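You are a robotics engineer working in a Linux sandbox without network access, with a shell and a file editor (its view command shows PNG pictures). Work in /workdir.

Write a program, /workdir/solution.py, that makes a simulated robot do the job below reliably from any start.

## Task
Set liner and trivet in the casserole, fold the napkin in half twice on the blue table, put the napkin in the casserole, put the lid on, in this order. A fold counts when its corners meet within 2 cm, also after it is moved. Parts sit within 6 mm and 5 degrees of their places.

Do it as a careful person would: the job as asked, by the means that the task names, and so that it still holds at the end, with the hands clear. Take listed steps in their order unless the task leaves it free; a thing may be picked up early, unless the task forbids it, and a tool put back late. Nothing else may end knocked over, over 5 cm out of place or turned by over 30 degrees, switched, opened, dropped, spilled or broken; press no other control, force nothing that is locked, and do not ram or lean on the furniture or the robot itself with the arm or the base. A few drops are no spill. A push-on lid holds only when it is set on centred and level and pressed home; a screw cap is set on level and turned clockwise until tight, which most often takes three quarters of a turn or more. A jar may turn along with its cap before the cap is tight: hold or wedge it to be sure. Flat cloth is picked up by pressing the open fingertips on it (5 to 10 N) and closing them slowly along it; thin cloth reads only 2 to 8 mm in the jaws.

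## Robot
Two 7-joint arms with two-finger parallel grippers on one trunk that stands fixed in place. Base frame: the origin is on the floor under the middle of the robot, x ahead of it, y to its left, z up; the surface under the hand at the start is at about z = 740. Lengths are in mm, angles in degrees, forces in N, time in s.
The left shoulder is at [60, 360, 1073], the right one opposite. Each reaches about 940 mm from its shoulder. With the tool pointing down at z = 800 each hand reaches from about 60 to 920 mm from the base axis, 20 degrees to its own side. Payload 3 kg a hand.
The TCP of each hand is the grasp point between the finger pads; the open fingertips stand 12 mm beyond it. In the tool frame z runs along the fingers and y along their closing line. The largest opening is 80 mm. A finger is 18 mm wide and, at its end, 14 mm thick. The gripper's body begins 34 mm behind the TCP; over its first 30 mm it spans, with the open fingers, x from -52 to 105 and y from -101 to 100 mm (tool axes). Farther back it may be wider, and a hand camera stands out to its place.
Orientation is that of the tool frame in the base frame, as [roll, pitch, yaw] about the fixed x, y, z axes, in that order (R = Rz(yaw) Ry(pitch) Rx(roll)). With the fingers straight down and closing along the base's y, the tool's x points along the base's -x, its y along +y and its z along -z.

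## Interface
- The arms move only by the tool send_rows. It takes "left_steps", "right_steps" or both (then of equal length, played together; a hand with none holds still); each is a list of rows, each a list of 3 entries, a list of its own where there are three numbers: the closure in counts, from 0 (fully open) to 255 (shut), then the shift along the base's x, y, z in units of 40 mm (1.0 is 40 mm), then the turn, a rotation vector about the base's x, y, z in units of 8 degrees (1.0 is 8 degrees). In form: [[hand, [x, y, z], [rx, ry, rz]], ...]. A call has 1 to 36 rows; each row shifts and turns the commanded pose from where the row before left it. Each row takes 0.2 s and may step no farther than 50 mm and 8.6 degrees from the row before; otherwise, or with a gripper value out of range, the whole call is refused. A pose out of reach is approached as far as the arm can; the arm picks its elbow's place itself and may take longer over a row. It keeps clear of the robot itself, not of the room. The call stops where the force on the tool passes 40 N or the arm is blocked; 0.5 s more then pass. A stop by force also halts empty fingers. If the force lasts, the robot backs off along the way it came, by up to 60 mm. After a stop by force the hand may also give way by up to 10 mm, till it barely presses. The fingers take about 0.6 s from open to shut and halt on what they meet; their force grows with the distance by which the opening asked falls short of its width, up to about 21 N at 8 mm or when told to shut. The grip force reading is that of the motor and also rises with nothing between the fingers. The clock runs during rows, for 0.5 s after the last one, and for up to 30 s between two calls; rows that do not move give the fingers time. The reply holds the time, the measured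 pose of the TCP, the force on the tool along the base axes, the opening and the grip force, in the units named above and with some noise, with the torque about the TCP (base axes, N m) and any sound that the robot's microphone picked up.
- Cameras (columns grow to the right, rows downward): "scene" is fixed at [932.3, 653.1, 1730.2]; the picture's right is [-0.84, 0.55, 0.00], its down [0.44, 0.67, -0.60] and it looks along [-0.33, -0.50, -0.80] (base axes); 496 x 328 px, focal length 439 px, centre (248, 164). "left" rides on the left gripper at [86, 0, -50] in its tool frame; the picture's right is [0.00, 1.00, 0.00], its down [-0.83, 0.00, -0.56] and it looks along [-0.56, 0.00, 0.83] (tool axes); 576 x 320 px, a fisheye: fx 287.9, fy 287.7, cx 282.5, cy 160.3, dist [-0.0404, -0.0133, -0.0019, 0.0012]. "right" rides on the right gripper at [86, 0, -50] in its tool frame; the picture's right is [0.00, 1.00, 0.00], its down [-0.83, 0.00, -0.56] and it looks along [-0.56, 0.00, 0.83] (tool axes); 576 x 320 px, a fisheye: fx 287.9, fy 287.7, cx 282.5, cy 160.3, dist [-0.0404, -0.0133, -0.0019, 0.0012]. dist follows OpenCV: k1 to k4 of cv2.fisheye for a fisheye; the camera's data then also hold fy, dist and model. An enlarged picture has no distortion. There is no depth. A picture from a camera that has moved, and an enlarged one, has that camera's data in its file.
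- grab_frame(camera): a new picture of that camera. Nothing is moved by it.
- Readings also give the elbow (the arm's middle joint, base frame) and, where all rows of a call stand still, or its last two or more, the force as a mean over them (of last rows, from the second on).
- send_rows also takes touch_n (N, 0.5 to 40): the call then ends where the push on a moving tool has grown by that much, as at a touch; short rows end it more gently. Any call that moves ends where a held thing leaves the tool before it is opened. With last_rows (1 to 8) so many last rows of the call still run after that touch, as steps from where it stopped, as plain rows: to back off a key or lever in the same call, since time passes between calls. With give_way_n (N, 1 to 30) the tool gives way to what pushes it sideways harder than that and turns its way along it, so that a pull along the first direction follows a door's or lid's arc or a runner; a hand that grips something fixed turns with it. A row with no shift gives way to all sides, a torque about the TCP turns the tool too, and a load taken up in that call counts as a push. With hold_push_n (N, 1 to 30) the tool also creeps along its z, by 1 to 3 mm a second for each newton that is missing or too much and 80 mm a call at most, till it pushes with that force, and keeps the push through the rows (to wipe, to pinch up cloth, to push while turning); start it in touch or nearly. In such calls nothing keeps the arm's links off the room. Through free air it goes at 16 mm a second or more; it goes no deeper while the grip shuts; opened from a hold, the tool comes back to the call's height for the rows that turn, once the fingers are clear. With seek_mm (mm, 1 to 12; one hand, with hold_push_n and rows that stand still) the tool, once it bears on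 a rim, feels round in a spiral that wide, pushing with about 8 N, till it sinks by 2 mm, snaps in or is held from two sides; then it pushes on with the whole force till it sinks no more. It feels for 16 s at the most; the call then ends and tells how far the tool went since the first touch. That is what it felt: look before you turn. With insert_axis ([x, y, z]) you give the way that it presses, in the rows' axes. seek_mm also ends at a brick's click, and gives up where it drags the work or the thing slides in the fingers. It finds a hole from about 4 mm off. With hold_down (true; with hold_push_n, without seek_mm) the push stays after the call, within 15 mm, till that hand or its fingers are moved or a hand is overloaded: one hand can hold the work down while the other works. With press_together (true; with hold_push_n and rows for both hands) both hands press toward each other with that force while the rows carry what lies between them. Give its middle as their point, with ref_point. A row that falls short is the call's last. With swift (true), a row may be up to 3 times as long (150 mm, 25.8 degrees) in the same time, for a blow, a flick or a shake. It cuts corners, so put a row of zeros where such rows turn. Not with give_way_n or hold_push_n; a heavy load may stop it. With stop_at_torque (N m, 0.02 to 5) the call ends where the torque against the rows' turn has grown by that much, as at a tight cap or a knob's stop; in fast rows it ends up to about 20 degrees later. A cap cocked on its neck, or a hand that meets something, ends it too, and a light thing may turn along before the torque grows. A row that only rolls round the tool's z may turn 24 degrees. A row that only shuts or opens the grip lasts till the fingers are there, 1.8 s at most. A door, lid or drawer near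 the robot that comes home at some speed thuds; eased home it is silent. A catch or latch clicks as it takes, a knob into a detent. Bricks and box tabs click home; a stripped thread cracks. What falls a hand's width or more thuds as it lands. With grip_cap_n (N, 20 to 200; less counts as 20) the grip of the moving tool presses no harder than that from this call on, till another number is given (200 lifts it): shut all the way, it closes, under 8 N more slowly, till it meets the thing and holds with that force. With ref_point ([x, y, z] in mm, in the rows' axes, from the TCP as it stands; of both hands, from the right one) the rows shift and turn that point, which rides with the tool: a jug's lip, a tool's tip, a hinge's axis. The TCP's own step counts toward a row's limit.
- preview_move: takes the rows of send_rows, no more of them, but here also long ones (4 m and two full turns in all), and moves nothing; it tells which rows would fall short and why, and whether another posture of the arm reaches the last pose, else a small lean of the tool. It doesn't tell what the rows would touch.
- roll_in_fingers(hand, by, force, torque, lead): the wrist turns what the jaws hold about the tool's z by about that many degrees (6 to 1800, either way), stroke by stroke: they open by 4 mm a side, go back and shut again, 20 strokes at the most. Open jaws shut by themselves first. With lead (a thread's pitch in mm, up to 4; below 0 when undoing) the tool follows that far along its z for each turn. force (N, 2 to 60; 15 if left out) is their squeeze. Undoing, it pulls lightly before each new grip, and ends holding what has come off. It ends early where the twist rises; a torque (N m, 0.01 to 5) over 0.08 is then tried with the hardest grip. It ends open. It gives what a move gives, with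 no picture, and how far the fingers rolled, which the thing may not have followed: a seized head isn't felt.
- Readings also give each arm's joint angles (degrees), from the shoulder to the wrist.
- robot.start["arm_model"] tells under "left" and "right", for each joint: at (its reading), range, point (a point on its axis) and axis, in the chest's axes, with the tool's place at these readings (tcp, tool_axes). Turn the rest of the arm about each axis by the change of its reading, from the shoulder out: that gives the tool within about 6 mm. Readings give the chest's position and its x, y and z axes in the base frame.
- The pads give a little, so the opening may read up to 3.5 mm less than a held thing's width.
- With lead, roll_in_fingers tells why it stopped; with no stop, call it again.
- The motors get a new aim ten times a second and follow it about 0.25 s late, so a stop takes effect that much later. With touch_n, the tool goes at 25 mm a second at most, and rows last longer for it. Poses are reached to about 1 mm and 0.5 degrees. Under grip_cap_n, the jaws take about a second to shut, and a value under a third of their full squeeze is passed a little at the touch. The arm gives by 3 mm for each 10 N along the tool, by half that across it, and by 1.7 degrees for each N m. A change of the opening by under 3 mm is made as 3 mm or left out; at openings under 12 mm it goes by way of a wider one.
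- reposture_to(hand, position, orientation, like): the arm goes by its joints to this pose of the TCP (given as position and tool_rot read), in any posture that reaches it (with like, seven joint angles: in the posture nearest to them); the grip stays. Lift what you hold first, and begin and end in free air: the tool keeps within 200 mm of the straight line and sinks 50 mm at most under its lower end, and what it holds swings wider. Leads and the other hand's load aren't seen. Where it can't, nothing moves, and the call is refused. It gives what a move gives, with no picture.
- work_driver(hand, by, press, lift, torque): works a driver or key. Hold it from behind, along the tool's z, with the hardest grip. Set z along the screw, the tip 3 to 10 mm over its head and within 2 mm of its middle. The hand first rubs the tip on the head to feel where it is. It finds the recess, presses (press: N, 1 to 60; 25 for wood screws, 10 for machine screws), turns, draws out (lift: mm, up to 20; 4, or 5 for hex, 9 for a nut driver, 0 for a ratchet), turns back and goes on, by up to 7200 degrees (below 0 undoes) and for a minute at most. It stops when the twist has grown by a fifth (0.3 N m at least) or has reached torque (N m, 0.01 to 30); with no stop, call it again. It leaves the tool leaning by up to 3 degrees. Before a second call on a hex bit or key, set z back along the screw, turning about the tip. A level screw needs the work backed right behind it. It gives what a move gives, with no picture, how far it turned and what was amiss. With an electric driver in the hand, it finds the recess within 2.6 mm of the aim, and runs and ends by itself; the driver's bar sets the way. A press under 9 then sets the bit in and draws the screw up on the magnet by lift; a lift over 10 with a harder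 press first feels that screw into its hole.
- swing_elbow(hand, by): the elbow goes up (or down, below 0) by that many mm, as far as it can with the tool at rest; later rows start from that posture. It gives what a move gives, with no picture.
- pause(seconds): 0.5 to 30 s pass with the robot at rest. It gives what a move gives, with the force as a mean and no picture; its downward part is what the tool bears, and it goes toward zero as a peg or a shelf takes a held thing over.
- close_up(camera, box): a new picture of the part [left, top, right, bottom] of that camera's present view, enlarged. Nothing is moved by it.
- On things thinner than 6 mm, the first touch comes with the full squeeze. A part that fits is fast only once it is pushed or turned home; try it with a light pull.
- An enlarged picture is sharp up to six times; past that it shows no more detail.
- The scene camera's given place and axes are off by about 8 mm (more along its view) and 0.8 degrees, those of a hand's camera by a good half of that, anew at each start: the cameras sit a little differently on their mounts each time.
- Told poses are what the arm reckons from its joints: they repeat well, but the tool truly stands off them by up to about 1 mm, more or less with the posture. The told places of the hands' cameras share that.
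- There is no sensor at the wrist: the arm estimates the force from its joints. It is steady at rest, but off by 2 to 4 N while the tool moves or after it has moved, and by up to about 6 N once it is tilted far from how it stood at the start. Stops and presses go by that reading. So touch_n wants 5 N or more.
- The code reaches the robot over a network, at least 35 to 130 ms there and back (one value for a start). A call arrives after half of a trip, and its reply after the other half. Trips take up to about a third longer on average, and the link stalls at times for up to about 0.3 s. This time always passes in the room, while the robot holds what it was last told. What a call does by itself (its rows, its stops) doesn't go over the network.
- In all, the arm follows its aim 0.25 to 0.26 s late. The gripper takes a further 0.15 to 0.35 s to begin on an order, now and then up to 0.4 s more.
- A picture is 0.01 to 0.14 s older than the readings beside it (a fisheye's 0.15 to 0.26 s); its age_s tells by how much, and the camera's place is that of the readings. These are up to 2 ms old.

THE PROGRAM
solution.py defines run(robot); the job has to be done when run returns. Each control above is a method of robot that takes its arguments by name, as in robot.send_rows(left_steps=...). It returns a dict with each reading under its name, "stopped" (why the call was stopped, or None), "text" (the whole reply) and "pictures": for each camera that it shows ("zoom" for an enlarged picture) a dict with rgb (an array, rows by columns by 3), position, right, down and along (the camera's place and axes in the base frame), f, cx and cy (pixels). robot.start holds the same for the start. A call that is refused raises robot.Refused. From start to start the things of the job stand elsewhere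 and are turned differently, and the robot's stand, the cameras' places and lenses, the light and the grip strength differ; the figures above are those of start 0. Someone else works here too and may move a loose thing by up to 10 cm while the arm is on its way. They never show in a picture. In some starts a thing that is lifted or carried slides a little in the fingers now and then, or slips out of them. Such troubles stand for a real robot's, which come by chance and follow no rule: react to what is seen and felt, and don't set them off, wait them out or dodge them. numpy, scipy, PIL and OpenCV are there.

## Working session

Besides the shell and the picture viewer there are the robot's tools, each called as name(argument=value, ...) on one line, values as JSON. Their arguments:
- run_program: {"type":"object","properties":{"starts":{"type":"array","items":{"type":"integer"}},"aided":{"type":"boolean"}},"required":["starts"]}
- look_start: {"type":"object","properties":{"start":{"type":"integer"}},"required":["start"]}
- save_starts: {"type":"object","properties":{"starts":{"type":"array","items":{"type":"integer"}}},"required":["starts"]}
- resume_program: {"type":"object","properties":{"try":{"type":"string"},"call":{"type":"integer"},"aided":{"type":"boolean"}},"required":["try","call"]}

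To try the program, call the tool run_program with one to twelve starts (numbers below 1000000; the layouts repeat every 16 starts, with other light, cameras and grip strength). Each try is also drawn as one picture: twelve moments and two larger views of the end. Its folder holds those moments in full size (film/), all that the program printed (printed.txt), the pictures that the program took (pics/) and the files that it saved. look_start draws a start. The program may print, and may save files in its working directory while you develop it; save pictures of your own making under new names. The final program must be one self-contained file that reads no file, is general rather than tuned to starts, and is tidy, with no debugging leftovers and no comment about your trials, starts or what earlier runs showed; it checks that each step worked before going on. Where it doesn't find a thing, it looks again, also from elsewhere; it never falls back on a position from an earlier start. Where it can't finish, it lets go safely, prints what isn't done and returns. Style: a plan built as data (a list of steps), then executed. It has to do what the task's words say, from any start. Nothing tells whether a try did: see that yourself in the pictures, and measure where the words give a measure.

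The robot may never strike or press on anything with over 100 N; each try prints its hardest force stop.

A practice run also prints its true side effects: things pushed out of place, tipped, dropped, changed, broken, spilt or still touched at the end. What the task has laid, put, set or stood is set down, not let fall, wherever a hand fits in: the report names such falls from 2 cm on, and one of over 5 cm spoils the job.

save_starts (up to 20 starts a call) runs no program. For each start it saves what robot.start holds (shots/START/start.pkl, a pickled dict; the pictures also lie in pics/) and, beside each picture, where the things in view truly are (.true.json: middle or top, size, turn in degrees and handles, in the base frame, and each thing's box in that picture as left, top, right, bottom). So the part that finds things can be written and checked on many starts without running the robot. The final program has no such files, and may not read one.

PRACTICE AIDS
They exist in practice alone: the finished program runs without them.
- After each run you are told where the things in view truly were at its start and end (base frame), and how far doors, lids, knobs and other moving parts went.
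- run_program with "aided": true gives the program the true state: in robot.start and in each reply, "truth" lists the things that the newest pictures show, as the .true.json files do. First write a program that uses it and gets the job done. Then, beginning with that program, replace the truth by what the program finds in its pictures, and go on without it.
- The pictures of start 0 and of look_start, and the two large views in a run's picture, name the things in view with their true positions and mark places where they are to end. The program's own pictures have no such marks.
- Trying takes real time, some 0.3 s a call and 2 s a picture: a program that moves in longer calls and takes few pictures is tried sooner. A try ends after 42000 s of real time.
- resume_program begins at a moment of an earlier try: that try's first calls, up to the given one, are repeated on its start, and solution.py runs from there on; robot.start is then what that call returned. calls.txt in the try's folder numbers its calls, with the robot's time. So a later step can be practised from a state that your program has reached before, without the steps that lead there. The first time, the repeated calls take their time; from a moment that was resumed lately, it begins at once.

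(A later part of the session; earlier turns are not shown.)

View /workdir/dev/m.png

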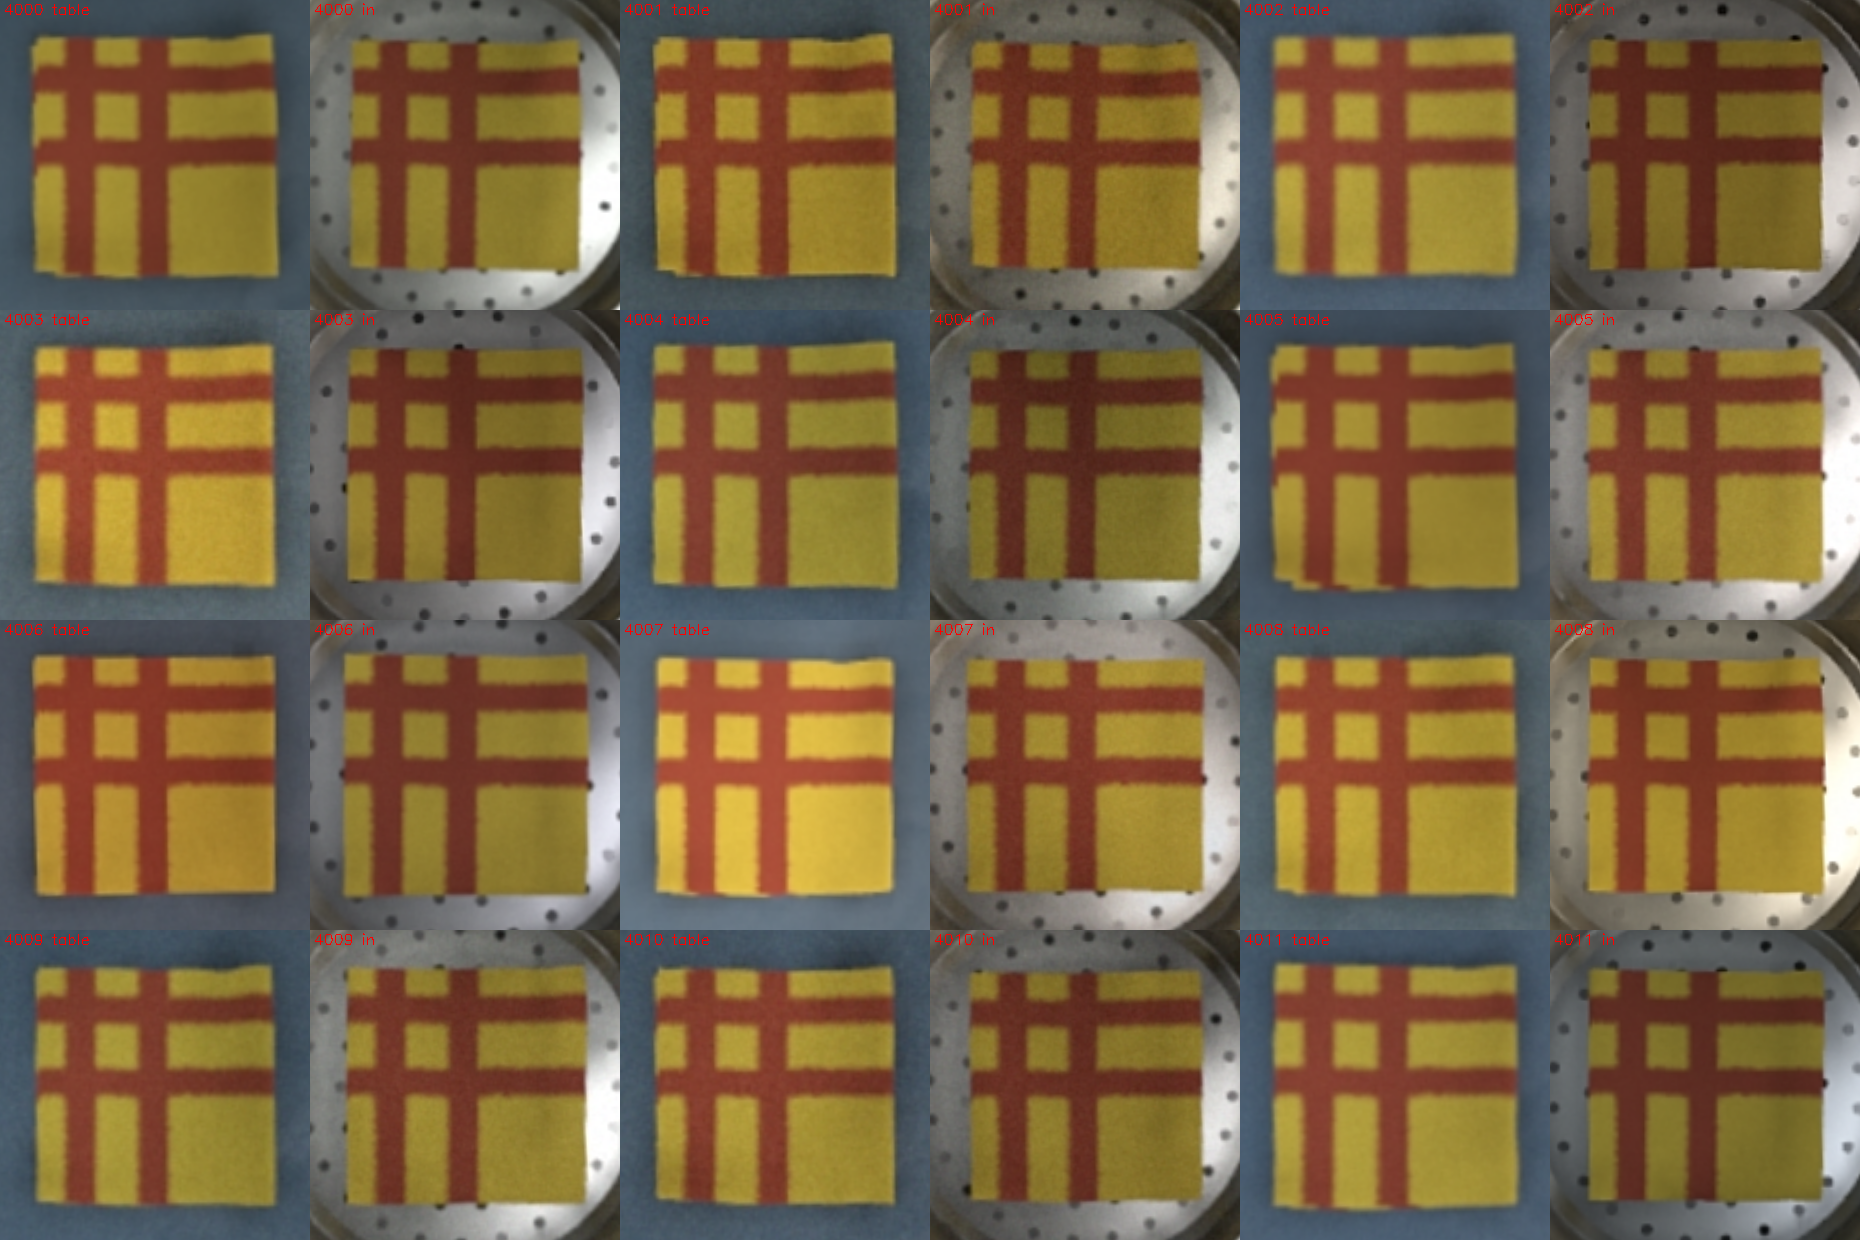

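View /workdir/runs/141_start4004/film.png

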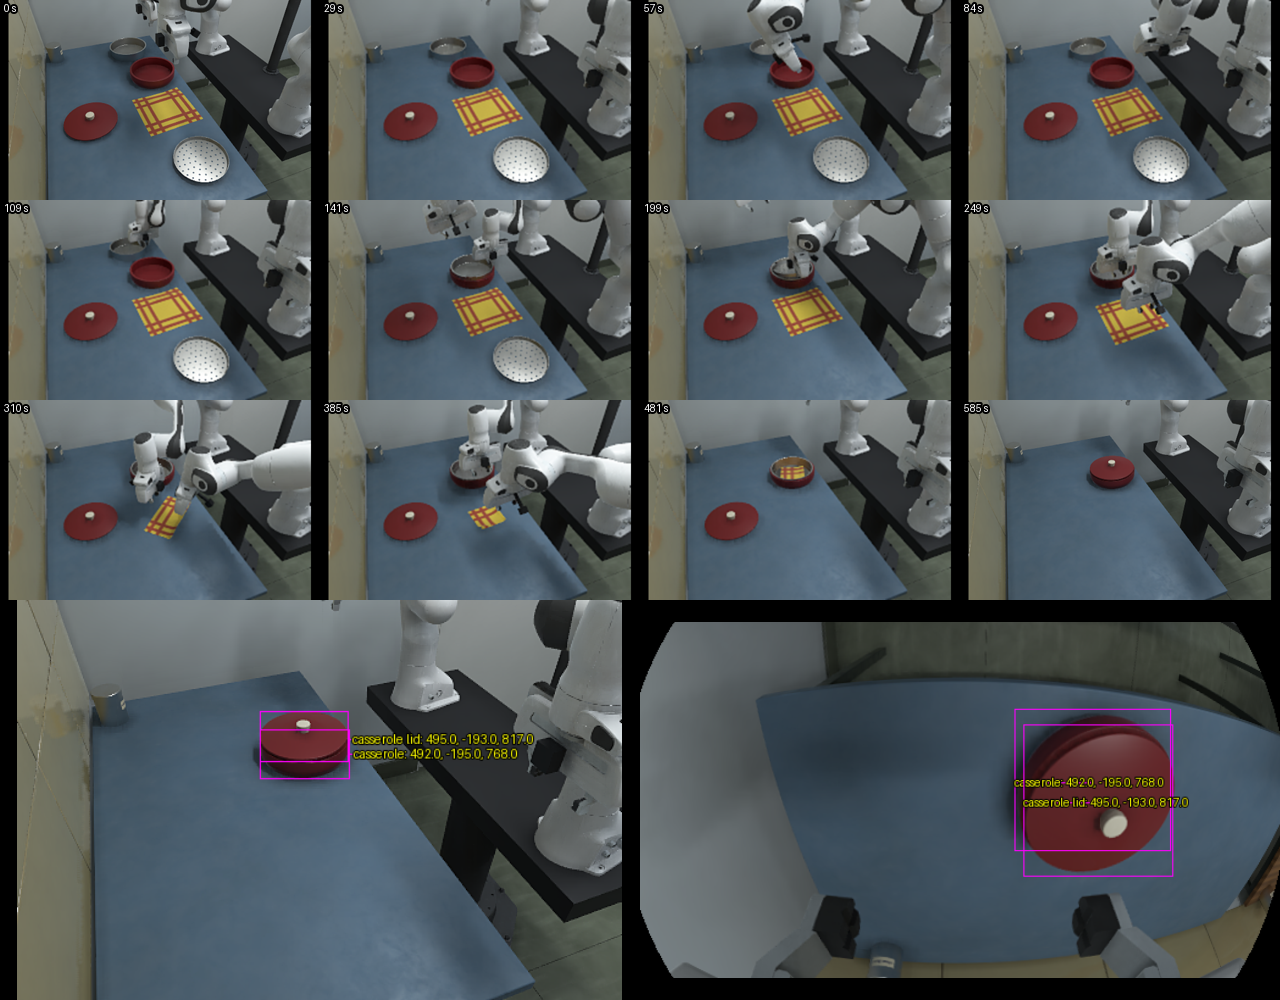

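```bash
cd /workdir && cmp dev/final_141.py solution.py && echo "solution.py is the tested file"; grep -n "^import\|^from" solution.py; grep -niE "open\(|truth|debug|todo|trial|start [0-9]" solution.py; for d in runs/141_start*; do echo "$d: $(tr '\n' '|' < $d/printed.txt | cut -c1-230)"; done
```

```text
solution.py is the tested file
5:from collections import namedtuple
6:from itertools import cycle
8:import cv2
9:import numpy as np
10:from scipy import ndimage
11:from scipy.optimize import least_squares
12:from scipy.spatial.transform import Rotation
runs/141_start4000: Done.|
runs/141_start4001: set the liner in the casserole: the liner has been moved|Done.|
runs/141_start4002: set the trivet in the liner: the trivet has slipped out|set the trivet in the liner: stopped in row 5 (left hand): the held thing left the tool; the commanded pose is now the measured one|Done.|
runs/141_start4003: put the lid on: stopped in row 5 (right hand): the held thing left the tool; the commanded pose is now the measured one|put the lid on: the lid has been moved|Done.|
runs/141_start4004: put the lid on: stopped in row 7 (left hand): the held thing left the tool; the commanded pose is now the measured one|put the lid on: the lid has been moved|Done.|
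runs/141_start4005: Done.|
runs/141_start4006: Done.|
runs/141_start4007: Done.|
runs/141_start4008: Done.|
runs/141_start4009: set the trivet in the liner: the trivet has been moved|Done.|
runs/141_start4010: set the trivet in the liner: the trivet has been moved|Done.|
runs/141_start4011: Done.|
```

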